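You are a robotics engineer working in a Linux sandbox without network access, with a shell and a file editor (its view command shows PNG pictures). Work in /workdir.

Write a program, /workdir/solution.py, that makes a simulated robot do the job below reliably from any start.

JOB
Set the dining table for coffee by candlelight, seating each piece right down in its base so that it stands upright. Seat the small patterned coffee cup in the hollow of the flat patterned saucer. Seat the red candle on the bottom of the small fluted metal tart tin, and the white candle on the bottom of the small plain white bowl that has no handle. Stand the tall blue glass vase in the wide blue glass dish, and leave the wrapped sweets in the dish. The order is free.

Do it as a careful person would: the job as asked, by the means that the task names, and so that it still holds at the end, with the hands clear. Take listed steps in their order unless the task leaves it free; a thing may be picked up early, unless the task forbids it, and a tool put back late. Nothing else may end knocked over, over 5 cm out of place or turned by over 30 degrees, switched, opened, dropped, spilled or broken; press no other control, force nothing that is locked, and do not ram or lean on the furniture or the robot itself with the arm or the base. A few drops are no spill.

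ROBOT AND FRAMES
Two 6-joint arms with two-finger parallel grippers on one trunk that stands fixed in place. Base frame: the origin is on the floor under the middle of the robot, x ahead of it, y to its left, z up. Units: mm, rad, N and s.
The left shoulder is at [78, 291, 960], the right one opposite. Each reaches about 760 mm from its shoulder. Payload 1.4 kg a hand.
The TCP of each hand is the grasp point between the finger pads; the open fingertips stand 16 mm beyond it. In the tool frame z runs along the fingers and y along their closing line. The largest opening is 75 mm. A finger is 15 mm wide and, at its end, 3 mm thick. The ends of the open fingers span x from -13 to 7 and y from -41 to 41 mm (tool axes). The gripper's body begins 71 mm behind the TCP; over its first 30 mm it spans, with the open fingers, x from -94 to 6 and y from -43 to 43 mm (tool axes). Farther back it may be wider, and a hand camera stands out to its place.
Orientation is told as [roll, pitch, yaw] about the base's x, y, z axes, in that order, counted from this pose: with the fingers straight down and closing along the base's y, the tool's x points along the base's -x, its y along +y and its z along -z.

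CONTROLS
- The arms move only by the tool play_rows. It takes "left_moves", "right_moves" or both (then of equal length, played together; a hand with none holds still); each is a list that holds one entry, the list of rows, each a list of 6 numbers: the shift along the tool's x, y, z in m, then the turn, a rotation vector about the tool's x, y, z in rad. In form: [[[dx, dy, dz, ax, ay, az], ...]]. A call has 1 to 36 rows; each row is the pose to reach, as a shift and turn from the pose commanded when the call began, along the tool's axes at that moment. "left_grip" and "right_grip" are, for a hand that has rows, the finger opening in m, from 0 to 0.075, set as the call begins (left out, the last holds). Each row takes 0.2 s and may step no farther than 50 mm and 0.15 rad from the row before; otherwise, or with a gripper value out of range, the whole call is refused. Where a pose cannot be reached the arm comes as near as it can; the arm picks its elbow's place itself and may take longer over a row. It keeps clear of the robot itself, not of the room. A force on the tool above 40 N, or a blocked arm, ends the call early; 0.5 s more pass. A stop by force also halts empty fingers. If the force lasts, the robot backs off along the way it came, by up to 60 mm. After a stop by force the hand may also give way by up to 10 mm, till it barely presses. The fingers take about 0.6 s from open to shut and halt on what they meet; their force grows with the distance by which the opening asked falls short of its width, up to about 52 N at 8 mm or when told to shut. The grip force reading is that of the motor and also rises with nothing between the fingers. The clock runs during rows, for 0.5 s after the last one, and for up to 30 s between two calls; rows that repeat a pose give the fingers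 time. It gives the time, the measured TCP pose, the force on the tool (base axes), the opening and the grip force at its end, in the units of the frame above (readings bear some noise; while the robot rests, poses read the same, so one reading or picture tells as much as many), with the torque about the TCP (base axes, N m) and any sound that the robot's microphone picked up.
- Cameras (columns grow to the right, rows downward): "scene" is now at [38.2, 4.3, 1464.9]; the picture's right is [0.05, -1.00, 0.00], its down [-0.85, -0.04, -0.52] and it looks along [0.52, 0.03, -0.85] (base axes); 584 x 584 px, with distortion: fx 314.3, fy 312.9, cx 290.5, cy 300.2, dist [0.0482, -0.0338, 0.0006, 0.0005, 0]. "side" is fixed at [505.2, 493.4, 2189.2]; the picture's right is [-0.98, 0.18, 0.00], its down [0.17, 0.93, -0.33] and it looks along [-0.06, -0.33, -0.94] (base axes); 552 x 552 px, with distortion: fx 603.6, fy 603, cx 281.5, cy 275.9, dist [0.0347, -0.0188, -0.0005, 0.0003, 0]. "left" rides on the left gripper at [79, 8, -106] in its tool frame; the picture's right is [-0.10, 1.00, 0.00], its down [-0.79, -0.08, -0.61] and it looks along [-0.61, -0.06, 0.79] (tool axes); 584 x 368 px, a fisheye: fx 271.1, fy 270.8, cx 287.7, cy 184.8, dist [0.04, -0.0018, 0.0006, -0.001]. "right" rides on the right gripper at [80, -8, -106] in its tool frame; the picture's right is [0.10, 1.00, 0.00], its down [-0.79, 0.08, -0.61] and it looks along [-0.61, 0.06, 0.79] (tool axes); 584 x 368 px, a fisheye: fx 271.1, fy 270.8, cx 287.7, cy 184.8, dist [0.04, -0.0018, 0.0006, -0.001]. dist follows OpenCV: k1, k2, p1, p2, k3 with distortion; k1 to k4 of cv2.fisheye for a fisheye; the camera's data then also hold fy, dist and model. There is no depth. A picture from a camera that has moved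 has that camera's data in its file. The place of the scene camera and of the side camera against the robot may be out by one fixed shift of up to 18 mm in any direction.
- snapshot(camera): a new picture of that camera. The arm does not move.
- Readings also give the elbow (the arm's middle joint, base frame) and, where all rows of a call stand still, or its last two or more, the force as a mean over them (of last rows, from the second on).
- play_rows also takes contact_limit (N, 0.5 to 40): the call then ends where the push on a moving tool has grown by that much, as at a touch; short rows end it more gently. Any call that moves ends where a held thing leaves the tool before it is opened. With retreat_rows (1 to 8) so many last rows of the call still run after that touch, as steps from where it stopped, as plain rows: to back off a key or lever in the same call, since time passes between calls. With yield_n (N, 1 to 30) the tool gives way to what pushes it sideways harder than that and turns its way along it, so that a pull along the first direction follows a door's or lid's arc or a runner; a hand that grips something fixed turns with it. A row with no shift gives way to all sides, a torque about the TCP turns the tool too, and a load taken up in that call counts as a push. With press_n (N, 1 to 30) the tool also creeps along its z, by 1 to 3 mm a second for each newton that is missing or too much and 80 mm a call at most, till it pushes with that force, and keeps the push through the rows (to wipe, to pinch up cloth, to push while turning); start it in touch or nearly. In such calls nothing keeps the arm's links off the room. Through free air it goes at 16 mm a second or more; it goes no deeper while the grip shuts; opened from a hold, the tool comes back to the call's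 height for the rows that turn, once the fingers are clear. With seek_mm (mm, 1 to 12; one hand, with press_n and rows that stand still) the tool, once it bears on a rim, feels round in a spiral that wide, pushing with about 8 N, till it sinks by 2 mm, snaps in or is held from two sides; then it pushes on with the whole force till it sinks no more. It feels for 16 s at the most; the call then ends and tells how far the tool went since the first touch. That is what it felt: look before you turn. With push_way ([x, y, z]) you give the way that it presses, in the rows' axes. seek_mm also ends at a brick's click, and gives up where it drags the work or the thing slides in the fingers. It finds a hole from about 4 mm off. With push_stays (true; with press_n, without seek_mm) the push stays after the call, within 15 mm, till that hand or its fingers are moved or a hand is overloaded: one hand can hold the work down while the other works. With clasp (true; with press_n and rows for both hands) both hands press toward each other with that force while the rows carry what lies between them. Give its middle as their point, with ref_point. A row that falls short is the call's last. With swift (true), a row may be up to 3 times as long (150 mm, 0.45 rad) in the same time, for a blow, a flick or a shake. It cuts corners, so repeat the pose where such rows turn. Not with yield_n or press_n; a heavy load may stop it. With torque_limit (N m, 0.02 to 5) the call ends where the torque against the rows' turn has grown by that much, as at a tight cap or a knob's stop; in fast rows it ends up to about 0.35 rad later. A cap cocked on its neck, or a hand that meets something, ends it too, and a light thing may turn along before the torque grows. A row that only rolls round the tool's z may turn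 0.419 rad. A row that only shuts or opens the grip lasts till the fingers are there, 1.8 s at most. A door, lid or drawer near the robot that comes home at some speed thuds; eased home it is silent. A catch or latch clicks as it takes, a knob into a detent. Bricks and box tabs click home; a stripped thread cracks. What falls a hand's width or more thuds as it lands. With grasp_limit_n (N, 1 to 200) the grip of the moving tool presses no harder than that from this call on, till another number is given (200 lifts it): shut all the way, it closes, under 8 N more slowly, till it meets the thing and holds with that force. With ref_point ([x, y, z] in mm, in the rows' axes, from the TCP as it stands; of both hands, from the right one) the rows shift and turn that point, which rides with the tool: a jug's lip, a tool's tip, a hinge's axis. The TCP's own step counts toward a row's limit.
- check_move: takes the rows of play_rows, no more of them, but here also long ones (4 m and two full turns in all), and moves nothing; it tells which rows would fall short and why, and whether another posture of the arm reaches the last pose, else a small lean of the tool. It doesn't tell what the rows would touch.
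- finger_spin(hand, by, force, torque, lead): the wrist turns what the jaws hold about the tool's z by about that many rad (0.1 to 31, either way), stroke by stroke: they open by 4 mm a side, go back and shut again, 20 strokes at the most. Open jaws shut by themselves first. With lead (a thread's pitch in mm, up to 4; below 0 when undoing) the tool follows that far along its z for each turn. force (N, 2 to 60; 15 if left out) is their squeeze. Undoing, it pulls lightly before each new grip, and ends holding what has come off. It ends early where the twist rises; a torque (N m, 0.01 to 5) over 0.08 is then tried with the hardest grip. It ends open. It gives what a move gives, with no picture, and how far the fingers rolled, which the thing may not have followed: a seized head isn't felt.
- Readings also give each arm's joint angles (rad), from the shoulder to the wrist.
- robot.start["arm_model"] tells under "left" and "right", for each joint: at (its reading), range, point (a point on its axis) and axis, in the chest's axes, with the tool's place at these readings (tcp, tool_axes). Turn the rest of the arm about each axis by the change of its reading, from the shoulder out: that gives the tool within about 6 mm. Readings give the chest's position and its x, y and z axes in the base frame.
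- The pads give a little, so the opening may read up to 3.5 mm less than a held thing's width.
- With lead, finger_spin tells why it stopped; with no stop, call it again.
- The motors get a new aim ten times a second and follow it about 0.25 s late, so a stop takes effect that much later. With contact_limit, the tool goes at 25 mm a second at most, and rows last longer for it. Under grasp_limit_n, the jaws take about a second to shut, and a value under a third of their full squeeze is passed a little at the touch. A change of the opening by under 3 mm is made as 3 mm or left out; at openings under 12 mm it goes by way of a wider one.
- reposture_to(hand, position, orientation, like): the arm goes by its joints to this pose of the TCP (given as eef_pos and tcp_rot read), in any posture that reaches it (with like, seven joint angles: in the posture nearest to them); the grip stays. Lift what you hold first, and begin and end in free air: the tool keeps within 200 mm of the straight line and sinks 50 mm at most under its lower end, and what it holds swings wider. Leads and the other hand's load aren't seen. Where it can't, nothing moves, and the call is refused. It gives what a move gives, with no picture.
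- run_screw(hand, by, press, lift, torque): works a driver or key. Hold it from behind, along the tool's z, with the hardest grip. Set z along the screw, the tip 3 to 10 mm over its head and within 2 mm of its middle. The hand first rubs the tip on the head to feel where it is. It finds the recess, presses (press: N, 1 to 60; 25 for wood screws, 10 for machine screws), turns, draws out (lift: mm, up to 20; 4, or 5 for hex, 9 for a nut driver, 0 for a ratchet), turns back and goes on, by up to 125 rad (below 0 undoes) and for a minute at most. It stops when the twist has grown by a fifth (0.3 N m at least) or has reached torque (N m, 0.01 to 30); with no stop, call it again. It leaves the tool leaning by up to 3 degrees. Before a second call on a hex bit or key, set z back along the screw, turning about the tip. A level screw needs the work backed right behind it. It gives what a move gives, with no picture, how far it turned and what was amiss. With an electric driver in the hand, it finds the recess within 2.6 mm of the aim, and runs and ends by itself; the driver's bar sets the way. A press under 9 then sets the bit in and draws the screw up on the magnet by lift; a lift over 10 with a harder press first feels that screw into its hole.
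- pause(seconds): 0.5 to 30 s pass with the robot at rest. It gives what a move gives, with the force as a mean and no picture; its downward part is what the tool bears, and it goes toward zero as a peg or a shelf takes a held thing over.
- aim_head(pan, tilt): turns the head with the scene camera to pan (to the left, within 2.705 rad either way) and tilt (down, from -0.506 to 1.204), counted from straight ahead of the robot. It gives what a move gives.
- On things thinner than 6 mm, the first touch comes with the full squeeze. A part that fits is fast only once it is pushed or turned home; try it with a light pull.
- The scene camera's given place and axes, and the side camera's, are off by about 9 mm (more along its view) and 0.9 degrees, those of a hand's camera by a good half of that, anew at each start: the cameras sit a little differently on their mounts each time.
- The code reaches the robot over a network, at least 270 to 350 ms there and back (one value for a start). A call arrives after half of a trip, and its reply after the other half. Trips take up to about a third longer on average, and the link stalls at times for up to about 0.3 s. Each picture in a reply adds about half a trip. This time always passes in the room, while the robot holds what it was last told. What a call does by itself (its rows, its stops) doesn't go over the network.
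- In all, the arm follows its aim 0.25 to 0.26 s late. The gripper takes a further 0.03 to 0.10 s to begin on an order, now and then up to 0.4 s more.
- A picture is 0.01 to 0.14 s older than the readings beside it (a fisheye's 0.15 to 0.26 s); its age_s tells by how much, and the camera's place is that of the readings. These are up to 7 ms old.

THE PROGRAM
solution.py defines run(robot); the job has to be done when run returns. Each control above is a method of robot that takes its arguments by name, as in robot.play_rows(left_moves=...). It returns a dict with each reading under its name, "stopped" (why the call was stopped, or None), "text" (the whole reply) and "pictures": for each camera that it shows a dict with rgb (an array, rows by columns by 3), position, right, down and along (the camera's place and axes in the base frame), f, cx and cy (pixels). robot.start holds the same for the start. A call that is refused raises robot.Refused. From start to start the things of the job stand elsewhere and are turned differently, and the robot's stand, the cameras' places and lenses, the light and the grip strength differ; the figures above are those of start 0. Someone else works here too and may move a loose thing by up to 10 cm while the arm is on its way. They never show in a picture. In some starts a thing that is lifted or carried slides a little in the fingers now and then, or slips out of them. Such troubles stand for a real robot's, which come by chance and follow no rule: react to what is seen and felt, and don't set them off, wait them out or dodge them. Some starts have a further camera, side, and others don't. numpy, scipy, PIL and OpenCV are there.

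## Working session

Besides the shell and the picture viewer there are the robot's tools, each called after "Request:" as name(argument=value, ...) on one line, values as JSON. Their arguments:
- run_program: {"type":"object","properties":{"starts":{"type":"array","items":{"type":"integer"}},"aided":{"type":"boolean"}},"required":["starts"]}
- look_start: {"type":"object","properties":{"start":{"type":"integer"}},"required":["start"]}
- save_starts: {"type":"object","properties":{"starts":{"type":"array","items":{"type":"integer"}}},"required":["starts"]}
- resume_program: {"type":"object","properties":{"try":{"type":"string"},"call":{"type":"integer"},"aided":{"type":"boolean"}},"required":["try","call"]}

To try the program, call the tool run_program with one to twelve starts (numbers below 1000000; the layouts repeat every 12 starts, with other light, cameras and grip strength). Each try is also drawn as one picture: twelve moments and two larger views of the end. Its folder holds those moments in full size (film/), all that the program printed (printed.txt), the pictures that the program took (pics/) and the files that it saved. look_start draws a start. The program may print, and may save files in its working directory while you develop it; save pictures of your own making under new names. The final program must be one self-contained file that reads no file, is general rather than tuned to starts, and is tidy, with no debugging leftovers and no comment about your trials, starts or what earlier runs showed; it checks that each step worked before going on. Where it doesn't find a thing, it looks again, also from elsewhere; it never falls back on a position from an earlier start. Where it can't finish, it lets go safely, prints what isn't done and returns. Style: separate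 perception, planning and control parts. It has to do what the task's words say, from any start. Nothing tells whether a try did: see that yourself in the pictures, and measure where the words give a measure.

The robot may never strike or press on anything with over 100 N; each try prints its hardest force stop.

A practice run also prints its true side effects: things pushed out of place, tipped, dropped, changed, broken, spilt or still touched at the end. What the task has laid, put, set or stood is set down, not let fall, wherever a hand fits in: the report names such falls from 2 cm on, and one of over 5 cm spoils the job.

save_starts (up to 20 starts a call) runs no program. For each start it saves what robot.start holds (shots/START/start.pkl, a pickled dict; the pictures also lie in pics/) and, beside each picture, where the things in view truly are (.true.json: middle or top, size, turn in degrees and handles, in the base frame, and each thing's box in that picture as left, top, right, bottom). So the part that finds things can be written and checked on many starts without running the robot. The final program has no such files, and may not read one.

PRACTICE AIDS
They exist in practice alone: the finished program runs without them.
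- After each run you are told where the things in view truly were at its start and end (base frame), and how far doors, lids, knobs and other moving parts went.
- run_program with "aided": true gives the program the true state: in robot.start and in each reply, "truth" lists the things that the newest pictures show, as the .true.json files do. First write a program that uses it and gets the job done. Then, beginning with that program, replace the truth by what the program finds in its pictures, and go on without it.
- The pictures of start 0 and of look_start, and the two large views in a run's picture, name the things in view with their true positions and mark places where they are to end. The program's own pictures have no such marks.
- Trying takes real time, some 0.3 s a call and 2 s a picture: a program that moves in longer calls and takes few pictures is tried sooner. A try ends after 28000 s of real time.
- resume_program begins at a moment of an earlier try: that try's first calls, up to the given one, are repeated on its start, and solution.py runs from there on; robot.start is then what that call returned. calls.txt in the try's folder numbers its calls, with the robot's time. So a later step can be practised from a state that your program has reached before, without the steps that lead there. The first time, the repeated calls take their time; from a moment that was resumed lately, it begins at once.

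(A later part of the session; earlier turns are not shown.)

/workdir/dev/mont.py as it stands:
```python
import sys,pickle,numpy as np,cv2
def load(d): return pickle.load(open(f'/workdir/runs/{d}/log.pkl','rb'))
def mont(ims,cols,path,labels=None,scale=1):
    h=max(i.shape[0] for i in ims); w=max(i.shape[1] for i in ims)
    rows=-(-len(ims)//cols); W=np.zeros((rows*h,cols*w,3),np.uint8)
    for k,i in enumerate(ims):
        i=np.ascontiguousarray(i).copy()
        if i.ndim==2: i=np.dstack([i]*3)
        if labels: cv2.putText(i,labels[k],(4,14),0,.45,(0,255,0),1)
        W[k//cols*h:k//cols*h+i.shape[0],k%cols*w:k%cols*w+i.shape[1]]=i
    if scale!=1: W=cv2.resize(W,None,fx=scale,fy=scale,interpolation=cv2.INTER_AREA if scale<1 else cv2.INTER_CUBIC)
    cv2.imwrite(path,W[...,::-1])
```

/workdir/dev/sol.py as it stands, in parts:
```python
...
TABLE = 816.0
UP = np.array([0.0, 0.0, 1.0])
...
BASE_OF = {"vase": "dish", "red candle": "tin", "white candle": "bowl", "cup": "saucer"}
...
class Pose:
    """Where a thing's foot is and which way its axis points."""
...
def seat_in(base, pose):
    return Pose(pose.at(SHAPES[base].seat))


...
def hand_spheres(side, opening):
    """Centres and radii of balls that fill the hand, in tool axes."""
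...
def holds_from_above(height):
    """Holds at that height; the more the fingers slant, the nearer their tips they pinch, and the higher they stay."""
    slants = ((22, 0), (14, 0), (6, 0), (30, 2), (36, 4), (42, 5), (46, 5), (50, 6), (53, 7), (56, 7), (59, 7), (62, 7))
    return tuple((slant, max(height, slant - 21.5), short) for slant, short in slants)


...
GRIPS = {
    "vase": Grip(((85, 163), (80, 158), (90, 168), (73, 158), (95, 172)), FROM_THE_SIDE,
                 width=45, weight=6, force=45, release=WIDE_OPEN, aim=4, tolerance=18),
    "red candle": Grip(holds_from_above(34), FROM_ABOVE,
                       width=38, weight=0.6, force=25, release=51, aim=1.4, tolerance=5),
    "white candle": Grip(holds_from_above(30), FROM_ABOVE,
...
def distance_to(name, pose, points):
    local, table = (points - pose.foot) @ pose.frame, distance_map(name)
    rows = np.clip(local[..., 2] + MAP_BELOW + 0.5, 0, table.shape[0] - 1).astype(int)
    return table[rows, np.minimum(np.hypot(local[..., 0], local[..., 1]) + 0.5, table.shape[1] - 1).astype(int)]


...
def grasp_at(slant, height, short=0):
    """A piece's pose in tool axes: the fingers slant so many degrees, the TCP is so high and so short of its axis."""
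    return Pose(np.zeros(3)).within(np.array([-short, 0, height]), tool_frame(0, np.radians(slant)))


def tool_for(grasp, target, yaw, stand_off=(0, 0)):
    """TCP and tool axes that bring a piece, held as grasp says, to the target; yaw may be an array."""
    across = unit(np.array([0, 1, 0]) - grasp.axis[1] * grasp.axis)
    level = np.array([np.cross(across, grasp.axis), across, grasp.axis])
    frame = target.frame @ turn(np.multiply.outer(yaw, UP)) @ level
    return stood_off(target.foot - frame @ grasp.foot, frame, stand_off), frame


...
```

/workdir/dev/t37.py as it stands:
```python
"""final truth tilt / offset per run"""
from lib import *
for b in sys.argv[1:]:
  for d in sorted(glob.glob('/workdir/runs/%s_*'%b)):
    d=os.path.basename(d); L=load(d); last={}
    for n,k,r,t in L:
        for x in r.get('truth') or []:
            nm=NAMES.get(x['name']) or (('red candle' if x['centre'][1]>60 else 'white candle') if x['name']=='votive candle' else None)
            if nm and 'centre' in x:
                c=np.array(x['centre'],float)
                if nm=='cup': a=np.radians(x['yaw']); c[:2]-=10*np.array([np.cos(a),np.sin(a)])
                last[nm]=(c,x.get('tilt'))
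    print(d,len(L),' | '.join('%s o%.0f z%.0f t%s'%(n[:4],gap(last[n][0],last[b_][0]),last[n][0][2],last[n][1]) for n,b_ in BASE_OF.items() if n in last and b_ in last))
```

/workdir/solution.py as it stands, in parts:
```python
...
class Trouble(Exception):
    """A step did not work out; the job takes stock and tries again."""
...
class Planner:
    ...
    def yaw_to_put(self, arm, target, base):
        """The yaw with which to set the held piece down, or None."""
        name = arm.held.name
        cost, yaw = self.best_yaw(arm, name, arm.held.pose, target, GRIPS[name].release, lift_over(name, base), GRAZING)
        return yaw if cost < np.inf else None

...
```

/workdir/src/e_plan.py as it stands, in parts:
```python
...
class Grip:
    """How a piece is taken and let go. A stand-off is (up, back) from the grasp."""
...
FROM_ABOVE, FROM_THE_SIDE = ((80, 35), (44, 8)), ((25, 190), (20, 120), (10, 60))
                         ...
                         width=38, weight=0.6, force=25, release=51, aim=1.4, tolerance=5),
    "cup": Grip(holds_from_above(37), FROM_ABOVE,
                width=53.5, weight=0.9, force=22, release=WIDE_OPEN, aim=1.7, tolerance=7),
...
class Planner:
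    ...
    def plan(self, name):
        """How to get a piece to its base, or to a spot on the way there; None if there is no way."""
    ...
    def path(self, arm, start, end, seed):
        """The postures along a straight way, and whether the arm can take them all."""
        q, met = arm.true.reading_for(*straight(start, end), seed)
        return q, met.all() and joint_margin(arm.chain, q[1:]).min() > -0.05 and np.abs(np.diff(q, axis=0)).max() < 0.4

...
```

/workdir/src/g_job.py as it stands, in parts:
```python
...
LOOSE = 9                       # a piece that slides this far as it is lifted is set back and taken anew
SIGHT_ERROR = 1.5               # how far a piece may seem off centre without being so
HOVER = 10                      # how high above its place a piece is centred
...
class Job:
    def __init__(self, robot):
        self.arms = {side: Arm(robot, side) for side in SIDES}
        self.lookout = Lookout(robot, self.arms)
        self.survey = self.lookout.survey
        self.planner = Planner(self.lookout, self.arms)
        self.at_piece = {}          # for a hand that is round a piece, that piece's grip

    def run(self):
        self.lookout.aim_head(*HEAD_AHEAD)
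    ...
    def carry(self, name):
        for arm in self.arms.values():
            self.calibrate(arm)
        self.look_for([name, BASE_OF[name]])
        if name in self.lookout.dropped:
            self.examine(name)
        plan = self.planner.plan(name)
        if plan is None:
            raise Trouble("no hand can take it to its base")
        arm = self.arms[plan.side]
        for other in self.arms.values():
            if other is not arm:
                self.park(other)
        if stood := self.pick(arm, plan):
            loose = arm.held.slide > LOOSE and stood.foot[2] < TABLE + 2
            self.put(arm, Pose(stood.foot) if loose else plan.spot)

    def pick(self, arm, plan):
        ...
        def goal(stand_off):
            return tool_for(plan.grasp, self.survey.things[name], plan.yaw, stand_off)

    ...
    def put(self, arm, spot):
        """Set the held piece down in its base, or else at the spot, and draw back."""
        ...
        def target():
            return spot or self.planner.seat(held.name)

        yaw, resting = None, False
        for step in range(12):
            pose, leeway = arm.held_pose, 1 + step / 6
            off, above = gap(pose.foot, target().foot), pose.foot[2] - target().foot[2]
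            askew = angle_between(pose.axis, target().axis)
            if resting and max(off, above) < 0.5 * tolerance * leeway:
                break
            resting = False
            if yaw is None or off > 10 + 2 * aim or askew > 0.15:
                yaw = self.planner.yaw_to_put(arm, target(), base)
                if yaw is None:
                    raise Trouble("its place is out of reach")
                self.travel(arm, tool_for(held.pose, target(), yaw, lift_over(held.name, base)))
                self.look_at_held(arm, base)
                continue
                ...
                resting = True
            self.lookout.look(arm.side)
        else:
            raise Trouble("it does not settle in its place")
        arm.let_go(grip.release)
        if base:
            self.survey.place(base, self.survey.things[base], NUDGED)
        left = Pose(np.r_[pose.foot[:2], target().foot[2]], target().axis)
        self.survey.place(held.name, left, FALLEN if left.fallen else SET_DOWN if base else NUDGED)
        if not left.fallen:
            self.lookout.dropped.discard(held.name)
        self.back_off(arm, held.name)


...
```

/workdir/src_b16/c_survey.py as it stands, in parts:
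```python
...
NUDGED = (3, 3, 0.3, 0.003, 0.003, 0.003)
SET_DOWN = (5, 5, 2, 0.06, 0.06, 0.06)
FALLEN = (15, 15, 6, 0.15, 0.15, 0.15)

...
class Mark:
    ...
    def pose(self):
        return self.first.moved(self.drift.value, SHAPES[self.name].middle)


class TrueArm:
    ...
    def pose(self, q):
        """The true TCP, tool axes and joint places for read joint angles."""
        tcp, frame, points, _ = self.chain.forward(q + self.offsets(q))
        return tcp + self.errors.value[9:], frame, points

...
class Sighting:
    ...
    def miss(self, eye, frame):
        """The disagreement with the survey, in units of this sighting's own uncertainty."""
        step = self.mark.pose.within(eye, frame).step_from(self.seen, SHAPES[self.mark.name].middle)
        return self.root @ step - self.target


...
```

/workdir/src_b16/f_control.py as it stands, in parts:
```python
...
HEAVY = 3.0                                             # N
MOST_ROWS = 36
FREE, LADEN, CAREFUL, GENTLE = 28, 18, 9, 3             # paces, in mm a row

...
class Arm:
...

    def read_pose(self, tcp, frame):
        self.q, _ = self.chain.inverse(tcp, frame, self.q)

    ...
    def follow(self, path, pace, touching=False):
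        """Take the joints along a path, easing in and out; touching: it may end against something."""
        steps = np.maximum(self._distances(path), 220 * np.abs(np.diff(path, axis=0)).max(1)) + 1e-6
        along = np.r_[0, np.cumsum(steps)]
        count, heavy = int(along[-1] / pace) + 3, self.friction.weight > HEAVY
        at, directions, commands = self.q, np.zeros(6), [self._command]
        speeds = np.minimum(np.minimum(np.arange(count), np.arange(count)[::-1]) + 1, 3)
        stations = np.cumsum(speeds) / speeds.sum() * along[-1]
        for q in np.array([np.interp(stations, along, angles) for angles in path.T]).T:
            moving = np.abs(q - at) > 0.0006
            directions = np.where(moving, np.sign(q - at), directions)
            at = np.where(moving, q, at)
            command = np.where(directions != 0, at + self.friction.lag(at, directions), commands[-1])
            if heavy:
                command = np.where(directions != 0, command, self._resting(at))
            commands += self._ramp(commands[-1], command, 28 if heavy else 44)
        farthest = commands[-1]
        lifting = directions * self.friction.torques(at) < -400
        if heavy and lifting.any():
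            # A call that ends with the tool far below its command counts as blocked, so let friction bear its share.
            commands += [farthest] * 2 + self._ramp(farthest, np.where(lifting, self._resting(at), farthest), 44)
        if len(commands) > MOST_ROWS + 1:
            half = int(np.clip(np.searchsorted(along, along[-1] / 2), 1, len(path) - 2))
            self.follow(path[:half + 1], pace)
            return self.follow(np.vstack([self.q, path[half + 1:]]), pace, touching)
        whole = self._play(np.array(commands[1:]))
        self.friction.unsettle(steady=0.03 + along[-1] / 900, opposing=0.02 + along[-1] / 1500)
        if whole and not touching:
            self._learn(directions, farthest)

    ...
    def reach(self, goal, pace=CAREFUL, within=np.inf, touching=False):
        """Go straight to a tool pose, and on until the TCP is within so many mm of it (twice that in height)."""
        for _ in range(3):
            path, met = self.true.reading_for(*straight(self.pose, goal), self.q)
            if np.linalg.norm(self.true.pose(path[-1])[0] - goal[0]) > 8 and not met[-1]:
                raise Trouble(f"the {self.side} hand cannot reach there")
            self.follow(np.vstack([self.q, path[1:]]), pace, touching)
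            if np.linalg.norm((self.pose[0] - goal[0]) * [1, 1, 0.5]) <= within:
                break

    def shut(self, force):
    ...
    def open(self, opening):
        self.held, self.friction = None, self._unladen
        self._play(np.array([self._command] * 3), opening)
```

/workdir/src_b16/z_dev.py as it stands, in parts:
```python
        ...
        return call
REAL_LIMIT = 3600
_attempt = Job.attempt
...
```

```bash
cd /workdir/dev; export OMP_NUM_THREADS=1; cat t10.py; cat > t38.py <<'EOF'
from lib import *
for name,hs in (('red candle',(28,30,31,32,34)),('white candle',(27,28,30)),('cup',(28,31,33,37))):
    base=BASE_OF[name]; bp=Pose(TABLE*UP)
    for h in hs:
        o=[]
        for sl,hh,sh in holds_from_above(h)[:6]:
            tcp,fr=tool_for(grasp_at(sl,hh,sh),seat_in(base,bp),0.0)
            c,r=hand_spheres('left',GRIPS[name].release); c=c@fr.T+tcp
            o.append('%d:%.1f'%(sl,(distance_to(base,bp,c)-r).min()))
        print(name,h,*o)
EOF
python3 t38.py
```

```text
from lib import *
import time
for s in range(12,24):
    L=load(f'004_start{s}')
    for i,job,cam in feed(L):
        job.lookout.look(cam,*(SHAPES if cam=='scene' else ()))
    t=time.time(); line=str(s)
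    for n,b in BASE_OF.items():
        for leg in range(2):
            p=job.planner.plan(n)
            if p is None: line+=f' | {n} NONE'; break
            a=job.arms[p.side]; th=job.survey.things; tgt=p.spot or seat_in(b,th[b]); lift=lift_over(n,None if p.spot else b)
            c1,_=job.planner.best_yaw(a,n,p.grasp,th[n],75,(25,0),1.5); c2,y2=job.planner.best_yaw(a,n,p.grasp,tgt,GRIPS[n].release,lift,1.5)
            line+=' | %s %s s%.0f y%.0f,%.0f c%.1f,%.1f'%(n[:4],p.side[0],np.degrees(np.arccos(-p.grasp.axis[2])),np.degrees(p.yaw-azimuth(th[n].foot-a.chain.pivot)),np.degrees(y2-azimuth(tgt.foot-a.chain.pivot)),c1,c2)+(' spot %s'%p.spot.foot[:2] if p.spot else '')
            job.survey.place(n,tgt)
            if not p.spot: break
    print(line,'%.0fs'%(time.time()-t))
red candle 28 22:-0.5 14:-0.1 6:-0.1 30:-0.5 36:-0.1 42:-0.1
red candle 30 22:0.5 14:0.7 6:0.7 30:0.5 36:0.7 42:0.7
red candle 31 22:0.7 14:1.3 6:1.3 30:0.7 36:1.3 42:1.3
red candle 32 22:1.3 14:1.7 6:1.7 30:1.3 36:1.7 42:1.7
red candle 34 22:2.1 14:2.7 6:2.7 30:2.1 36:2.7 42:2.7
white candle 27 22:2.7 14:3.5 6:3.5 30:2.7 36:3.5 42:3.5
white candle 28 22:3.5 14:4.2 6:4.2 30:3.5 36:4.2 42:3.9
white candle 30 22:4.8 14:5.2 6:5.2 30:4.8 36:4.8 42:4.6
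cup 28 22:5.2 14:6.1 6:6.1 30:5.2 36:6.1 42:6.1
cup 31 22:7.9 14:8.8 6:8.8 30:7.9 36:8.8 42:8.8
cup 33 22:9.7 14:10.6 6:10.6 30:9.7 36:10.6 42:10.6
cup 37 22:13.3 14:14.2 6:14.2 30:13.3 36:14.2 42:14.2
```

```bash
cd /workdir; python3 - <<'EOF'
def sub(p,a,b):
    s=open(p).read(); assert s.count(a)==1,(p,a,s.count(a)); open(p,'w').write(s.replace(a,b))
sub('src/e_plan.py','Grip(holds_from_above(37), FROM_ABOVE','Grip(holds_from_above(32), FROM_ABOVE')
sub('src/c_survey.py','''SET_DOWN = (5, 5, 2, 0.06, 0.06, 0.06)
''','''PUT_ASIDE = (10, 10, 0.3, 0.003, 0.003, 0.003)
SET_DOWN = (5, 5, 2, 0.06, 0.06, 0.06)
''')
sub('src/f_control.py','''MOST_ROWS = 36
''','''HELD_UP = 10                                            # a hand that ends this far above its goal has met something
MOST_ROWS = 36
''')
sub('src/f_control.py','''        if whole and not touching:
            self._learn''','''        if whole and not touching and self.pose[0][2] - self.true.pose(path[-1])[0][2] < HELD_UP:
            self._learn''')
sub('src/f_control.py','''            if np.linalg.norm((self.pose[0] - goal[0]) * [1, 1, 0.5]) <= within:
                break
''','''            miss = self.pose[0] - goal[0]
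            if np.linalg.norm(miss * [1, 1, 0.5]) <= within or (self.held and miss[2] > HELD_UP):
                break
''')
sub('src/g_job.py','''            if resting and max(off, above) < 0.5 * tolerance * leeway:
''','''            if resting and off < tolerance + SIGHT_ERROR and above < 4 * leeway:
''')
sub('src/g_job.py','SET_DOWN if base else NUDGED)','SET_DOWN if base else PUT_ASIDE)')
sub('src/g_job.py','''            loose = arm.held.slide > LOOSE and stood.foot[2] < TABLE + 2
            self.put(arm, Pose(stood.foot) if loose else plan.spot)
''','''            if arm.held.slide > LOOSE and stood.foot[2] < TABLE + 2 and name not in self.set_back:
                print(f"{name}: it has slid in the fingers and is taken anew")
                self.set_back.add(name)
                self.put(arm, Pose(stood.foot))
            else:
                self.put(arm, plan.spot)
''')
sub('src/g_job.py','''        self.at_piece = {}          # for a hand that is round a piece, that piece's grip
''','''        self.at_piece = {}          # for a hand that is round a piece, that piece's grip
        self.set_back = set()       # the pieces that have been set back for a better hold
''')
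sub('src/z_dev.py','REAL_LIMIT = 3600','REAL_LIMIT = 9000')
EOF
grep -n "above < 4" -B8 -A24 src/g_job.py
```

```text
240-        def target():
241-            return spot or self.planner.seat(held.name)
242-
243-        yaw, resting = None, False
244-        for step in range(12):
245-            pose, leeway = arm.held_pose, 1 + step / 6
246-            off, above = gap(pose.foot, target().foot), pose.foot[2] - target().foot[2]
247-            askew = angle_between(pose.axis, target().axis)
248:            if resting and off < tolerance + SIGHT_ERROR and above < 4 * leeway:
249-                break
250-            resting = False
251-            if yaw is None or off > 10 + 2 * aim or askew > 0.15:
252-                yaw = self.planner.yaw_to_put(arm, target(), base)
253-                if yaw is None:
254-                    raise Trouble("its place is out of reach")
255-                self.travel(arm, tool_for(held.pose, target(), yaw, lift_over(held.name, base)))
256-                self.look_at_held(arm, base)
257-                continue
258-            if off > aim * leeway or above > 1.8 * HOVER or askew > 0.06 * leeway:
259-                arm.reach(tool_for(held.pose, target(), yaw, (HOVER, 0)), within=aim)
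260-            else:
261-                self.touch_down(arm, tool_for(held.pose, target(), yaw))
262-                resting = True
263-            self.lookout.look(arm.side)
264-        else:
265-            raise Trouble("it does not settle in its place")
266-        arm.let_go(grip.release)
267-        if base:
268-            self.survey.place(base, self.survey.things[base], NUDGED)
269-        left = Pose(np.r_[pose.foot[:2], target().foot[2]], target().axis)
270-        self.survey.place(held.name, left, FALLEN if left.fallen else SET_DOWN if base else PUT_ASIDE)
271-        if not left.fallen:
272-            self.lookout.dropped.discard(held.name)
```

```bash
cd /workdir; python3 - <<'EOF'
def sub(p,a,b):
    s=open(p).read(); assert s.count(a)==1,(p,a,s.count(a)); open(p,'w').write(s.replace(a,b))
sub('src/f_control.py','''HELD_UP = 10                                            # a hand that ends this far above its goal has met something
''','')
sub('src/f_control.py','''not touching and self.pose[0][2] - self.true.pose(path[-1])[0][2] < HELD_UP:''','''not touching and not self.is_held_up(self.true.pose(path[-1])[0]):''')
sub('src/f_control.py','''            miss = self.pose[0] - goal[0]
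            if np.linalg.norm(miss * [1, 1, 0.5]) <= within or (self.held and miss[2] > HELD_UP):
                break
''','''            if np.linalg.norm((self.pose[0] - goal[0]) * [1, 1, 0.5]) <= within or self.is_held_up(goal[0]):
                break
''')
sub('src/f_control.py','''    def read_pose(self, tcp, frame):''','''    def is_held_up(self, goal):
        """Whether the TCP has ended so far above its goal that the piece in the hand must have met something."""
        return self.held is not None and self.pose[0][2] > goal[2] + 10

    def read_pose(self, tcp, frame):''')
sub('src/g_job.py','''            if resting and off < tolerance + SIGHT_ERROR and above < 4 * leeway:
                break
            resting = False
            if yaw is None or off > 10 + 2 * aim or askew > 0.15:
                yaw = self.planner.yaw_to_put(arm, target(), base)
''','''            if resting and off < tolerance + SIGHT_ERROR and askew < 0.12:
                if above < 4 * leeway or not base:
                    break
                if above > 12:
                    raise Trouble(f"it does not go down into the {base}")
            if yaw is None or off > 10 + 2 * aim or askew > 0.15:
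                yaw, resting = self.planner.yaw_to_put(arm, target(), base), False
''')
sub('src/g_job.py','''                arm.reach(tool_for(held.pose, target(), yaw, (HOVER, 0)), within=aim)
''','''                hover = tool_for(held.pose, target(), yaw, (HOVER, 0))
                arm.reach(hover, within=aim)
                resting = arm.is_held_up(hover[0])
''')
EOF
cat dev/build.sh; dev/build.sh dev; awk 'length>120' solution.py; cd dev; export OMP_NUM_THREADS=1; python3 t10.py
```

```text
#!/bin/bash
# build.sh [dev|final] [extra file]
cd /workdir
if [ "$1" = final ]; then cat src/[a-y]_*.py > solution.py; else cat src/[a-z]_*.py $2 > solution.py; fi
python3 -c "import ast;ast.parse(open('solution.py').read())" && wc -l solution.py
2083 solution.py
        s.r = robot; s.start = robot.start; s.Refused = robot.Refused; s.log = [('start', {}, robot.start, '')]; s.t0 = time.time()
            tag = '>'.join(f.name for f in traceback.extract_stack()[:-1] if f.name not in ('run', '<module>', '_play', 'main'))[-70:]
12 | vase l s85 y-10,0 c1.5,1.4 | red  l s22 y0,0 c0.7,5.3 | whit r s30 y-10,0 c1.0,5.2 | cup r s22 y40,0 c3.0,2.6 4s
13 | vase l s85 y0,0 c1.4,1.4 | red  l s22 y0,0 c0.7,5.3 | whit r s36 y0,-20 c0.8,5.7 | cup r s22 y-40,0 c2.9,2.6 4s
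14 | vase l s85 y10,0 c1.5,1.4 | red  l s22 y0,0 c0.7,5.3 | whit r s30 y0,0 c0.9,5.1 | cup r s22 y-10,0 c2.4,2.6 4s
15 | vase l s85 y0,20 c1.4,1.6 spot [500.   0.] | vase r s85 y-20,-19 c1.6,inf | red  l s22 y0,0 c0.7,5.3 | whit r s36 y0,10 c0.8,5.5 | cup r s22 y0,0 c2.4,2.6 10s
16 | vase l s85 y10,0 c1.4,1.4 | red  l s22 y0,0 c0.7,5.3 | whit r s59 y0,0 c1.6,4.8 | cup r s22 y-20,0 c2.5,2.6 4s
17 | vase l s85 y0,0 c1.4,1.4 | red  l s22 y0,0 c0.7,5.3 | whit r s56 y20,0 c1.2,5.1 | cup r s22 y0,0 c2.4,2.6 4s
18 | vase l s85 y0,0 c1.4,1.4 | red  l s30 y0,0 c0.7,5.1 | whit r s46 y0,0 c0.8,5.7 | cup r s22 y40,0 c2.9,2.6 4s
19 | vase l s85 y10,0 c1.5,1.4 | red  l s22 y20,0 c0.9,5.3 | whit r s56 y0,0 c1.0,5.0 | cup r s22 y40,0 c3.0,2.6 4s
20 | vase l s85 y0,0 c1.4,1.4 | red  l s22 y0,0 c0.8,5.3 | whit r s36 y0,0 c0.8,5.5 | cup r s22 y0,0 c2.4,2.6 4s
21 | vase l s85 y10,0 c1.5,1.4 | red  l s22 y10,0 c0.8,5.3 | whit r s56 y0,0 c1.1,5.3 | cup r s22 y0,0 c2.4,2.6 4s
22 | vase l s85 y10,0 c1.5,1.4 | red  l s22 y10,0 c0.9,5.3 | whit r s36 y0,0 c0.8,5.7 | cup r s22 y40,0 c2.9,2.6 4s
23 | vase l s85 y0,0 c1.4,1.4 | red  l s22 y0,0 c0.7,5.3 | whit r s36 y0,0 c0.8,5.8 | cup r s22 y40,0 c3.0,2.6 4s
```

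Request:
run_program(starts=[96,97,98,99,100,101,102,103,104,105,106,107], aided=true)

```text
start 96: the program ran to its end; ended at 305 s after 147 calls; force stops 0; side effects: none; picture: runs/017_start96/film.png
truly, at the start (base frame, mm): votive candle middle [518.0, -375.0, 839.0], turned 74.0 degrees; grounds cup top [627.0, -339.0, 825.0], turned 157.0 degrees; coffee cup middle [470.0, -160.0, 843.0], turned -90.0 degrees; coffee saucer top [490.0, -280.0, 822.0], turned -90.0 degrees; votive candle middle [488.0, 400.0, 839.0], turned 100.0 degrees; tart tin top [470.0, 300.0, 820.0], turned -90.0 degrees; blue glass vase middle [636.0, 422.0, 931.0], turned 76.0 degrees; blue dish top [640.0, 50.0, 822.0], turned -90.0 degrees; coffee saucer middle [490.0, -280.0, 825.0], turned -90.0 degrees; tart tin middle [470.0, 300.0, 830.0], turned -90.0 degrees; wrapped sweet middle [571.0, 52.0, 829.0], turned -92.0 degrees; wrapped sweet middle [584.0, 90.0, 829.0], turned -126.0 degrees; wrapped sweet middle [616.0, 115.0, 829.0], turned -160.0 degrees; grounds cup middle [627.0, -339.0, 835.0], turned 157.0 degrees; blue glass dish middle [640.0, 50.0, 846.0], turned -90.0 degrees
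truly, at the end (base frame, mm): votive candle middle [627.0, -340.0, 848.0], turned 89.0 degrees; grounds cup top [627.0, -339.0, 825.0], turned 157.0 degrees; coffee cup middle [480.0, -287.0, 849.0], turned -148.0 degrees; coffee saucer top [490.0, -280.0, 822.0], turned -90.0 degrees; votive candle middle [473.0, 298.0, 843.0], turned 85.0 degrees; tart tin top [472.0, 299.0, 820.0], turned -91.0 degrees; blue glass vase middle [648.0, 50.0, 937.0], turned 40.0 degrees; blue dish top [640.0, 50.0, 822.0], turned -90.0 degrees; tart tin middle [472.0, 299.0, 829.0], turned -91.0 degrees; coffee saucer middle [490.0, -280.0, 825.0], turned -90.0 degrees
vase: it has slid in the fingers and is taken anew
[40] vase: it has been moved
The vase is seated in the dish.
The red candle is seated in the tin.
The white candle is seated in the bowl.
The cup is seated in the saucer.
calls 148 cpu 49 real 4049

start 97: the program ran to its end; ended at 253 s after 127 calls; force stops 0; side effects: none; picture: runs/017_start97/film.png
truly, at the start (base frame, mm): votive candle middle [420.0, -479.0, 839.0], turned -171.0 degrees; grounds cup top [646.0, -195.0, 825.0], turned 169.0 degrees; coffee cup middle [483.0, -234.0, 843.0], turned 124.0 degrees; coffee saucer top [522.0, -368.0, 822.0], turned -79.0 degrees; votive candle middle [577.0, 460.0, 839.0], turned -27.0 degrees; tart tin top [531.0, 334.0, 820.0], turned 78.0 degrees; blue glass vase middle [681.0, 333.0, 931.0], turned 148.0 degrees; blue dish top [640.0, 50.0, 822.0], turned -90.0 degrees; coffee saucer middle [522.0, -368.0, 825.0], turned -79.0 degrees; wrapped sweet middle [571.0, 52.0, 829.0], turned -92.0 degrees; wrapped sweet middle [584.0, 91.0, 829.0], turned -126.0 degrees; tart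 tin middle [531.0, 334.0, 830.0], turned 78.0 degrees; wrapped sweet middle [616.0, 115.0, 829.0], turned -160.0 degrees; blue glass dish middle [640.0, 50.0, 846.0], turned -90.0 degrees; wrapped sweet middle [674.0, 110.0, 829.0], turned 150.0 degrees; wrapped sweet middle [669.0, -13.0, 829.0], turned 25.0 degrees
truly, at the end (base frame, mm): votive candle middle [647.0, -195.0, 848.0], turned -128.0 degrees; grounds cup top [646.0, -195.0, 825.0], turned 170.0 degrees; coffee cup middle [518.0, -360.0, 849.0], turned 137.0 degrees; coffee saucer top [522.0, -368.0, 822.0], turned -79.0 degrees; votive candle middle [533.0, 333.0, 843.0], turned -41.0 degrees; tart tin top [531.0, 334.0, 820.0], turned 79.0 degrees; blue glass vase middle [642.0, 50.0, 937.0], turned 121.0 degrees; blue dish top [640.0, 50.0, 822.0], turned -90.0 degrees; coffee saucer middle [522.0, -368.0, 825.0], turned -79.0 degrees; tart tin middle [531.0, 334.0, 829.0], turned 79.0 degrees
The vase is seated in the dish.
The red candle is seated in the tin.
The white candle is seated in the bowl.
The cup is seated in the saucer.
calls 128 cpu 39 real 1227

start 98: the program ran to its end; ended at 272 s after 137 calls; force stops 0; side effects: none; picture: runs/017_start98/film.png
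truly, at the start (base frame, mm): votive candle middle [543.0, -413.0, 839.0], turned -41.0 degrees; grounds cup top [622.0, -275.0, 825.0], turned 88.0 degrees; coffee cup middle [459.0, -129.0, 843.0], turned 2.0 degrees; coffee saucer top [456.0, -283.0, 822.0], turned 96.0 degrees; votive candle middle [465.0, 460.0, 839.0], turned -31.0 degrees; tart tin top [536.0, 344.0, 820.0], turned 96.0 degrees; blue glass vase middle [612.0, 498.0, 931.0], turned 50.0 degrees; blue dish top [723.0, 39.0, 822.0], turned 90.0 degrees; coffee saucer middle [456.0, -283.0, 825.0], turned 96.0 degrees; tart tin middle [536.0, 344.0, 830.0], turned 96.0 degrees; wrapped sweet middle [663.0, 73.0, 829.0], turned -120.0 degrees; grounds cup middle [622.0, -275.0, 835.0], turned 88.0 degrees
truly, at the end (base frame, mm): votive candle middle [621.0, -275.0, 848.0], turned -20.0 degrees; grounds cup top [622.0, -275.0, 825.0], turned 88.0 degrees; coffee cup middle [465.0, -286.0, 849.0], turned -16.0 degrees; coffee saucer top [456.0, -283.0, 822.0], turned 96.0 degrees; votive candle middle [538.0, 342.0, 843.0], turned -48.0 degrees; tart tin top [537.0, 343.0, 820.0], turned 96.0 degrees; blue glass vase middle [727.0, 42.0, 937.0], turned 4.0 degrees; blue dish top [723.0, 39.0, 822.0], turned 90.0 degrees; coffee saucer middle [456.0, -283.0, 825.0], turned 96.0 degrees; tart tin middle [537.0, 343.0, 829.0], turned 96.0 degrees
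cup: it has slid in the fingers and is taken anew
The vase is seated in the dish.
The red candle is seated in the tin.
The white candle is seated in the bowl.
The cup is seated in the saucer.
calls 138 cpu 44 real 1306

start 99: the program ran to its end; ended at 306 s after 143 calls; force stops 0; side effects: none; picture: runs/017_start99/film.png
truly, at the start (base frame, mm): votive candle middle [501.0, -536.0, 839.0], turned 66.0 degrees; grounds cup top [641.0, -306.0, 825.0], turned -15.0 degrees; coffee cup middle [485.0, -276.0, 843.0], turned 4.0 degrees; coffee saucer top [423.0, -403.0, 822.0], turned -85.0 degrees; votive candle middle [486.0, 419.0, 839.0], turned 127.0 degrees; tart tin top [495.0, 218.0, 820.0], turned 58.0 degrees; blue glass vase middle [691.0, 270.0, 931.0], turned 61.0 degrees; blue dish top [772.0, -60.0, 822.0], turned -180.0 degrees; tart tin middle [495.0, 218.0, 830.0], turned 58.0 degrees; coffee saucer middle [423.0, -403.0, 825.0], turned -85.0 degrees
truly, at the end (base frame, mm): votive candle middle [646.0, -305.0, 848.0], turned 104.0 degrees; grounds cup top [641.0, -306.0, 825.0], turned -15.0 degrees; coffee cup middle [436.0, -407.0, 849.0], turned -15.0 degrees; coffee saucer top [423.0, -403.0, 822.0], turned -85.0 degrees; votive candle middle [494.0, 217.0, 843.0], turned 100.0 degrees; tart tin top [496.0, 218.0, 820.0], turned 58.0 degrees; blue glass vase middle [770.0, -56.0, 937.0], turned 54.0 degrees; blue dish top [772.0, -60.0, 822.0], turned -180.0 degrees; coffee saucer middle [423.0, -403.0, 825.0], turned -85.0 degrees; tart tin middle [496.0, 218.0, 829.0], turned 58.0 degrees
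The vase is seated in the dish.
The red candle is seated in the tin.
The white candle is seated in the bowl.
The cup is seated in the saucer.
calls 144 cpu 47 real 2011

start 100: the program ran to its end; ended at 289 s after 144 calls; force stops 0; side effects: none; picture: runs/017_start100/film.png
truly, at the start (base frame, mm): votive candle middle [549.0, -409.0, 839.0], turned -94.0 degrees; grounds cup top [737.0, -174.0, 825.0], turned -168.0 degrees; coffee cup middle [441.0, -11.0, 843.0], turned 170.0 degrees; coffee saucer top [506.0, -237.0, 822.0], turned -94.0 degrees; votive candle middle [505.0, 509.0, 839.0], turned -112.0 degrees; tart tin top [463.0, 326.0, 820.0], turned -6.0 degrees; blue glass vase middle [636.0, 512.0, 931.0], turned -43.0 degrees; blue dish top [731.0, 121.0, 822.0], turned -101.0 degrees; tart tin middle [463.0, 326.0, 830.0], turned -6.0 degrees; coffee saucer middle [506.0, -237.0, 825.0], turned -94.0 degrees; wrapped sweet middle [664.0, 136.0, 829.0], turned -103.0 degrees; wrapped sweet middle [684.0, 171.0, 829.0], turned -137.0 degrees
truly, at the end (base frame, mm): votive candle middle [738.0, -172.0, 848.0], turned -64.0 degrees; grounds cup top [737.0, -174.0, 825.0], turned -168.0 degrees; coffee cup middle [497.0, -234.0, 849.0], turned 162.0 degrees; coffee saucer top [506.0, -237.0, 822.0], turned -94.0 degrees; votive candle middle [464.0, 325.0, 843.0], turned -131.0 degrees; tart tin top [464.0, 326.0, 820.0], turned -6.0 degrees; blue glass vase middle [733.0, 116.0, 937.0], turned -79.0 degrees; blue dish top [731.0, 121.0, 822.0], turned -101.0 degrees; tart tin middle [464.0, 326.0, 829.0], turned -6.0 degrees; coffee saucer middle [506.0, -237.0, 825.0], turned -94.0 degrees
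white candle: it has slid in the fingers and is taken anew
The vase is seated in the dish.
The red candle is seated in the tin.
The white candle is seated in the bowl.
The cup is seated in the saucer.
calls 145 cpu 44 real 1394

start 101: the program ran to its end; ended at 229 s after 116 calls; force stops 0; side effects: none; picture: runs/017_start101/film.png
truly, at the start (base frame, mm): votive candle middle [595.0, -465.0, 839.0], turned -177.0 degrees; grounds cup top [737.0, -300.0, 825.0], turned -167.0 degrees; coffee cup middle [467.0, -277.0, 843.0], turned 11.0 degrees; coffee saucer top [484.0, -395.0, 822.0], turned 177.0 degrees; votive candle middle [482.0, 389.0, 839.0], turned -22.0 degrees; tart tin top [491.0, 208.0, 820.0], turned 92.0 degrees; blue glass vase middle [689.0, 229.0, 931.0], turned -153.0 degrees; blue dish top [640.0, -50.0, 822.0], turned -90.0 degrees; tart tin middle [491.0, 208.0, 830.0], turned 92.0 degrees; coffee saucer middle [484.0, -395.0, 825.0], turned 177.0 degrees
truly, at the end (base frame, mm): votive candle middle [738.0, -301.0, 848.0], turned -180.0 degrees; grounds cup top [737.0, -300.0, 825.0], turned -167.0 degrees; coffee cup middle [489.0, -397.0, 849.0], turned 0.0 degrees; coffee saucer top [484.0, -395.0, 822.0], turned 177.0 degrees; votive candle middle [490.0, 208.0, 843.0], turned -45.0 degrees; tart tin top [491.0, 208.0, 820.0], turned 92.0 degrees; blue glass vase middle [640.0, -49.0, 937.0], turned -177.0 degrees; blue dish top [640.0, -50.0, 822.0], turned -90.0 degrees; coffee saucer middle [484.0, -395.0, 825.0], turned 177.0 degrees; tart tin middle [491.0, 208.0, 829.0], turned 92.0 degrees
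The vase is seated in the dish.
The red candle is seated in the tin.
The white candle is seated in the bowl.
The cup is seated in the saucer.
calls 117 cpu 36 real 1101

start 102: the program ran to its end; ended at 255 s after 121 calls; force stops 0; side effects: none; picture: runs/017_start102/film.png
truly, at the start (base frame, mm): votive candle middle [474.0, -526.0, 839.0], turned -148.0 degrees; grounds cup top [701.0, -262.0, 825.0], turned 113.0 degrees; coffee cup middle [470.0, -160.0, 843.0], turned -90.0 degrees; coffee saucer top [540.0, -331.0, 822.0], turned -79.0 degrees; votive candle middle [583.0, 487.0, 839.0], turned -55.0 degrees; tart tin top [506.0, 361.0, 820.0], turned -115.0 degrees; blue glass vase middle [723.0, 318.0, 931.0], turned -166.0 degrees; blue dish top [640.0, 50.0, 822.0], turned -90.0 degrees; coffee saucer middle [540.0, -331.0, 825.0], turned -79.0 degrees; wrapped sweet middle [571.0, 52.0, 829.0], turned -92.0 degrees; wrapped sweet middle [584.0, 91.0, 829.0], turned -126.0 degrees; tart tin middle [506.0, 361.0, 830.0], turned -115.0 degrees; wrapped sweet middle [616.0, 115.0, 829.0], turned -160.0 degrees; blue glass dish middle [640.0, 50.0, 846.0], turned -90.0 degrees
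truly, at the end (base frame, mm): votive candle middle [702.0, -262.0, 848.0], turned -115.0 degrees; grounds cup top [701.0, -262.0, 825.0], turned 113.0 degrees; coffee cup middle [532.0, -335.0, 849.0], turned -157.0 degrees; coffee saucer top [540.0, -331.0, 822.0], turned -79.0 degrees; votive candle middle [507.0, 359.0, 843.0], turned -67.0 degrees; tart tin top [507.0, 361.0, 820.0], turned -115.0 degrees; blue glass vase middle [640.0, 49.0, 937.0], turned 162.0 degrees; blue dish top [640.0, 50.0, 822.0], turned -90.0 degrees; tart tin middle [507.0, 361.0, 829.0], turned -115.0 degrees; coffee saucer middle [540.0, -331.0, 825.0], turned -79.0 degrees
[14] vase: it has been moved
The vase is seated in the dish.
The red candle is seated in the tin.
The white candle is seated in the bowl.
The cup is seated in the saucer.
calls 122 cpu 36 real 1631

start 103: the program ran to its end; ended at 232 s after 116 calls; force stops 0; side effects: none; picture: runs/017_start103/film.png
truly, at the start (base frame, mm): votive candle middle [538.0, -423.0, 839.0], turned -6.0 degrees; grounds cup top [721.0, -204.0, 825.0], turned -126.0 degrees; coffee cup middle [470.0, -160.0, 843.0], turned -90.0 degrees; coffee saucer top [457.0, -304.0, 822.0], turned -125.0 degrees; votive candle middle [488.0, 385.0, 839.0], turned 1.0 degrees; tart tin top [470.0, 300.0, 820.0], turned -90.0 degrees; blue glass vase middle [657.0, 398.0, 931.0], turned 142.0 degrees; blue dish top [640.0, 50.0, 822.0], turned -90.0 degrees; tart tin middle [470.0, 300.0, 830.0], turned -90.0 degrees; coffee saucer middle [457.0, -304.0, 825.0], turned -125.0 degrees; wrapped sweet middle [571.0, 52.0, 829.0], turned -92.0 degrees; wrapped sweet middle [584.0, 90.0, 829.0], turned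 -126.0 degrees; wrapped sweet middle [616.0, 115.0, 829.0], turned -160.0 degrees; blue glass dish middle [640.0, 50.0, 846.0], turned -90.0 degrees; wrapped sweet middle [675.0, 110.0, 829.0], turned 150.0 degrees
truly, at the end (base frame, mm): votive candle middle [720.0, -203.0, 848.0], turned 18.0 degrees; grounds cup top [721.0, -204.0, 825.0], turned -126.0 degrees; coffee cup middle [448.0, -310.0, 849.0], turned -157.0 degrees; coffee saucer top [457.0, -304.0, 822.0], turned -125.0 degrees; votive candle middle [470.0, 300.0, 843.0], turned -26.0 degrees; tart tin top [472.0, 300.0, 820.0], turned -90.0 degrees; blue glass vase middle [645.0, 51.0, 937.0], turned 99.0 degrees; blue dish top [640.0, 50.0, 822.0], turned -90.0 degrees; coffee saucer middle [457.0, -304.0, 825.0], turned -125.0 degrees; tart tin middle [472.0, 300.0, 829.0], turned -90.0 degrees
The vase is seated in the dish.
The red candle is seated in the tin.
The white candle is seated in the bowl.
The cup is seated in the saucer.
calls 117 cpu 35 real 1195

start 104: the program ran to its end; ended at 294 s after 144 calls; force stops 0; side effects: none; picture: runs/017_start104/film.png
truly, at the start (base frame, mm): votive candle middle [581.0, -442.0, 839.0], turned 15.0 degrees; grounds cup top [656.0, -345.0, 825.0], turned 93.0 degrees; coffee cup middle [558.0, -229.0, 843.0], turned 177.0 degrees; coffee saucer top [513.0, -339.0, 822.0], turned 87.0 degrees; votive candle middle [590.0, 445.0, 839.0], turned 63.0 degrees; tart tin top [509.0, 283.0, 820.0], turned -85.0 degrees; blue glass vase middle [735.0, 389.0, 931.0], turned 72.0 degrees; blue dish top [690.0, 0.0, 822.0], turned -90.0 degrees; coffee saucer middle [513.0, -339.0, 825.0], turned 87.0 degrees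; tart tin middle [509.0, 283.0, 830.0], turned -85.0 degrees; wrapped sweet middle [621.0, 2.0, 829.0], turned -92.0 degrees; wrapped sweet middle [634.0, 40.0, 829.0], turned -126.0 degrees
truly, at the end (base frame, mm): votive candle middle [656.0, -345.0, 848.0], turned 28.0 degrees; grounds cup top [656.0, -345.0, 825.0], turned 93.0 degrees; coffee cup middle [505.0, -336.0, 849.0], turned 164.0 degrees; coffee saucer top [513.0, -339.0, 822.0], turned 88.0 degrees; votive candle middle [511.0, 282.0, 843.0], turned 42.0 degrees; tart tin top [510.0, 283.0, 820.0], turned -85.0 degrees; blue glass vase middle [693.0, 2.0, 937.0], turned 38.0 degrees; blue dish top [690.0, 0.0, 822.0], turned -90.0 degrees; coffee saucer middle [513.0, -339.0, 825.0], turned 88.0 degrees; tart tin middle [510.0, 283.0, 829.0], turned -85.0 degrees
red candle: it has slid in the fingers and is taken anew
The vase is seated in the dish.
The red candle is seated in the tin.
The white candle is seated in the bowl.
The cup is seated in the saucer.
calls 145 cpu 42 real 1354

start 105: the program ran to its end; ended at 232 s after 112 calls; force stops 0; side effects: none; picture: runs/017_start105/film.png
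truly, at the start (base frame, mm): votive candle middle [501.0, -493.0, 839.0], turned -130.0 degrees; grounds cup top [742.0, -268.0, 825.0], turned 97.0 degrees; coffee cup middle [494.0, -180.0, 843.0], turned -7.0 degrees; coffee saucer top [592.0, -304.0, 822.0], turned 91.0 degrees; votive candle middle [492.0, 391.0, 839.0], turned 9.0 degrees; tart tin top [459.0, 314.0, 820.0], turned 177.0 degrees; blue glass vase middle [626.0, 378.0, 931.0], turned -55.0 degrees; blue dish top [640.0, 50.0, 822.0], turned -90.0 degrees; tart tin middle [459.0, 314.0, 830.0], turned 177.0 degrees; wrapped sweet middle [571.0, 52.0, 829.0], turned -92.0 degrees; wrapped sweet middle [584.0, 90.0, 829.0], turned -126.0 degrees; wrapped sweet middle [616.0, 115.0, 829.0], turned -160.0 degrees; coffee saucer middle [592.0, -304.0, 825.0], turned 91.0 degrees; blue glass dish middle [640.0, 50.0, 846.0], turned -90.0 degrees
truly, at the end (base frame, mm): votive candle middle [741.0, -270.0, 848.0], turned -103.0 degrees; grounds cup top [742.0, -268.0, 825.0], turned 97.0 degrees; coffee cup middle [603.0, -308.0, 849.0], turned -24.0 degrees; coffee saucer top [592.0, -304.0, 822.0], turned 91.0 degrees; votive candle middle [461.0, 311.0, 843.0], turned -12.0 degrees; tart tin top [460.0, 313.0, 820.0], turned 176.0 degrees; blue glass vase middle [644.0, 51.0, 937.0], turned -100.0 degrees; blue dish top [640.0, 50.0, 822.0], turned -90.0 degrees; tart tin middle [460.0, 313.0, 829.0], turned 176.0 degrees; coffee saucer middle [592.0, -304.0, 825.0], turned 91.0 degrees
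The vase is seated in the dish.
The red candle is seated in the tin.
The white candle is seated in the bowl.
The cup is seated in the saucer.
calls 113 cpu 35 real 1169

start 106: the program ran to its end; ended at 243 s after 121 calls; force stops 0; side effects: none; picture: runs/017_start106/film.png
truly, at the start (base frame, mm): votive candle middle [566.0, -474.0, 839.0], turned 109.0 degrees; grounds cup top [657.0, -230.0, 825.0], turned 179.0 degrees; coffee cup middle [470.0, -160.0, 843.0], turned -90.0 degrees; coffee saucer top [439.0, -285.0, 822.0], turned -123.0 degrees; votive candle middle [477.0, 386.0, 839.0], turned -46.0 degrees; tart tin top [480.0, 293.0, 820.0], turned 70.0 degrees; blue glass vase middle [633.0, 380.0, 931.0], turned 32.0 degrees; blue dish top [640.0, 50.0, 822.0], turned -90.0 degrees; coffee saucer middle [439.0, -285.0, 825.0], turned -123.0 degrees; tart tin middle [480.0, 293.0, 830.0], turned 70.0 degrees; wrapped sweet middle [571.0, 52.0, 829.0], turned -92.0 degrees; wrapped sweet middle [584.0, 90.0, 829.0], turned -126.0 degrees; wrapped sweet middle [616.0, 115.0, 829.0], turned -160.0 degrees; blue glass dish middle [640.0, 50.0, 846.0], turned -90.0 degrees
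truly, at the end (base frame, mm): votive candle middle [659.0, -230.0, 848.0], turned 134.0 degrees; grounds cup top [657.0, -230.0, 825.0], turned 179.0 degrees; coffee cup middle [433.0, -290.0, 849.0], turned -151.0 degrees; coffee saucer top [439.0, -285.0, 822.0], turned -123.0 degrees; votive candle middle [482.0, 290.0, 843.0], turned -78.0 degrees; tart tin top [481.0, 292.0, 820.0], turned 70.0 degrees; blue glass vase middle [649.0, 53.0, 937.0], turned -10.0 degrees; blue dish top [640.0, 50.0, 822.0], turned -90.0 degrees; coffee saucer middle [439.0, -285.0, 825.0], turned -123.0 degrees; tart tin middle [481.0, 292.0, 829.0], turned 70.0 degrees
[65] white candle: it has been moved
The vase is seated in the dish.
The red candle is seated in the tin.
The white candle is seated in the bowl.
The cup is seated in the saucer.
calls 122 cpu 39 real 1237

start 107: the program ran to its end; ended at 252 s after 121 calls; force stops 0; side effects: none; picture: runs/017_start107/film.png
truly, at the start (base frame, mm): votive candle middle [411.0, -499.0, 839.0], turned 121.0 degrees; grounds cup top [653.0, -227.0, 825.0], turned 49.0 degrees; coffee cup middle [470.0, -160.0, 843.0], turned -90.0 degrees; coffee saucer top [446.0, -285.0, 822.0], turned 86.0 degrees; votive candle middle [502.0, 423.0, 839.0], turned 129.0 degrees; tart tin top [473.0, 325.0, 820.0], turned -6.0 degrees; blue glass vase middle [664.0, 427.0, 931.0], turned -78.0 degrees; blue dish top [640.0, 50.0, 822.0], turned -90.0 degrees; tart tin middle [473.0, 325.0, 830.0], turned -6.0 degrees; coffee saucer middle [446.0, -285.0, 825.0], turned 86.0 degrees; wrapped sweet middle [571.0, 52.0, 829.0], turned -92.0 degrees; wrapped sweet middle [584.0, 90.0, 829.0], turned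 -126.0 degrees; wrapped sweet middle [616.0, 115.0, 829.0], turned -160.0 degrees; blue glass dish middle [640.0, 50.0, 846.0], turned -90.0 degrees; wrapped sweet middle [675.0, 110.0, 829.0], turned 150.0 degrees; wrapped sweet middle [669.0, -13.0, 829.0], turned 25.0 degrees
truly, at the end (base frame, mm): votive candle middle [655.0, -226.0, 848.0], turned 163.0 degrees; grounds cup top [653.0, -227.0, 825.0], turned 49.0 degrees; coffee cup middle [439.0, -290.0, 849.0], turned -155.0 degrees; coffee saucer top [446.0, -285.0, 822.0], turned 86.0 degrees; votive candle middle [475.0, 324.0, 843.0], turned 113.0 degrees; tart tin top [474.0, 325.0, 820.0], turned -6.0 degrees; blue glass vase middle [646.0, 55.0, 937.0], turned -119.0 degrees; blue dish top [640.0, 50.0, 822.0], turned -90.0 degrees; tart tin middle [474.0, 325.0, 829.0], turned -6.0 degrees; coffee saucer middle [446.0, -285.0, 825.0], turned 86.0 degrees
[14] vase: it is no longer where it was
The vase is seated in the dish.
The red candle is seated in the tin.
The white candle is seated in the bowl.
The cup is seated in the saucer.
calls 122 cpu 38 real 1581
```

```bash
cd /workdir; cp -r src src_b17; cd dev; export OMP_NUM_THREADS=1; python3 t37.py 017; rm hold_013.pkl; python3 t33.py 017
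```

```text
017_start100 145 vase o5 z937 t0 | red  o1 z843 t0 | whit o2 z848 t0 | cup o1 z849 t0
017_start101 117 vase o1 z937 t0 | red  o1 z843 t0 | whit o1 z848 t0 | cup o5 z849 t0
017_start102 122 vase o1 z937 t0 | red  o2 z843 t0 | whit o1 z848 t0 | cup o1 z849 t0
017_start103 117 vase o5 z937 t0 | red  o2 z843 t0 | whit o1 z848 t0 | cup o2 z849 t0
017_start104 145 vase o4 z937 t0 | red  o1 z843 t0 | whit o0 z848 t0 | cup o2 z849 t0
017_start105 113 vase o4 z937 t0 | red  o2 z843 t0 | whit o2 z848 t0 | cup o2 z849 t0
017_start106 122 vase o9 z937 t0 | red  o2 z843 t0 | whit o2 z848 t0 | cup o3 z849 t0
017_start107 122 vase o8 z937 t0 | red  o1 z843 t0 | whit o2 z848 t0 | cup o2 z849 t0
017_start96 148 vase o8 z937 t0 | red  o1 z843 t0 | whit o1 z848 t0 | cup o2 z849 t0
017_start97 128 vase o2 z937 t0 | red  o2 z843 t0 | whit o1 z848 t0 | cup o4 z849 t0
017_start98 138 vase o5 z937 t0 | red  o1 z843 t0 | whit o1 z848 t0 | cup o1 z849 t0
017_start99 144 vase o4 z937 t0 | red  o2 z843 t0 | whit o5 z848 t0 | cup o4 z849 t0
271 260
```

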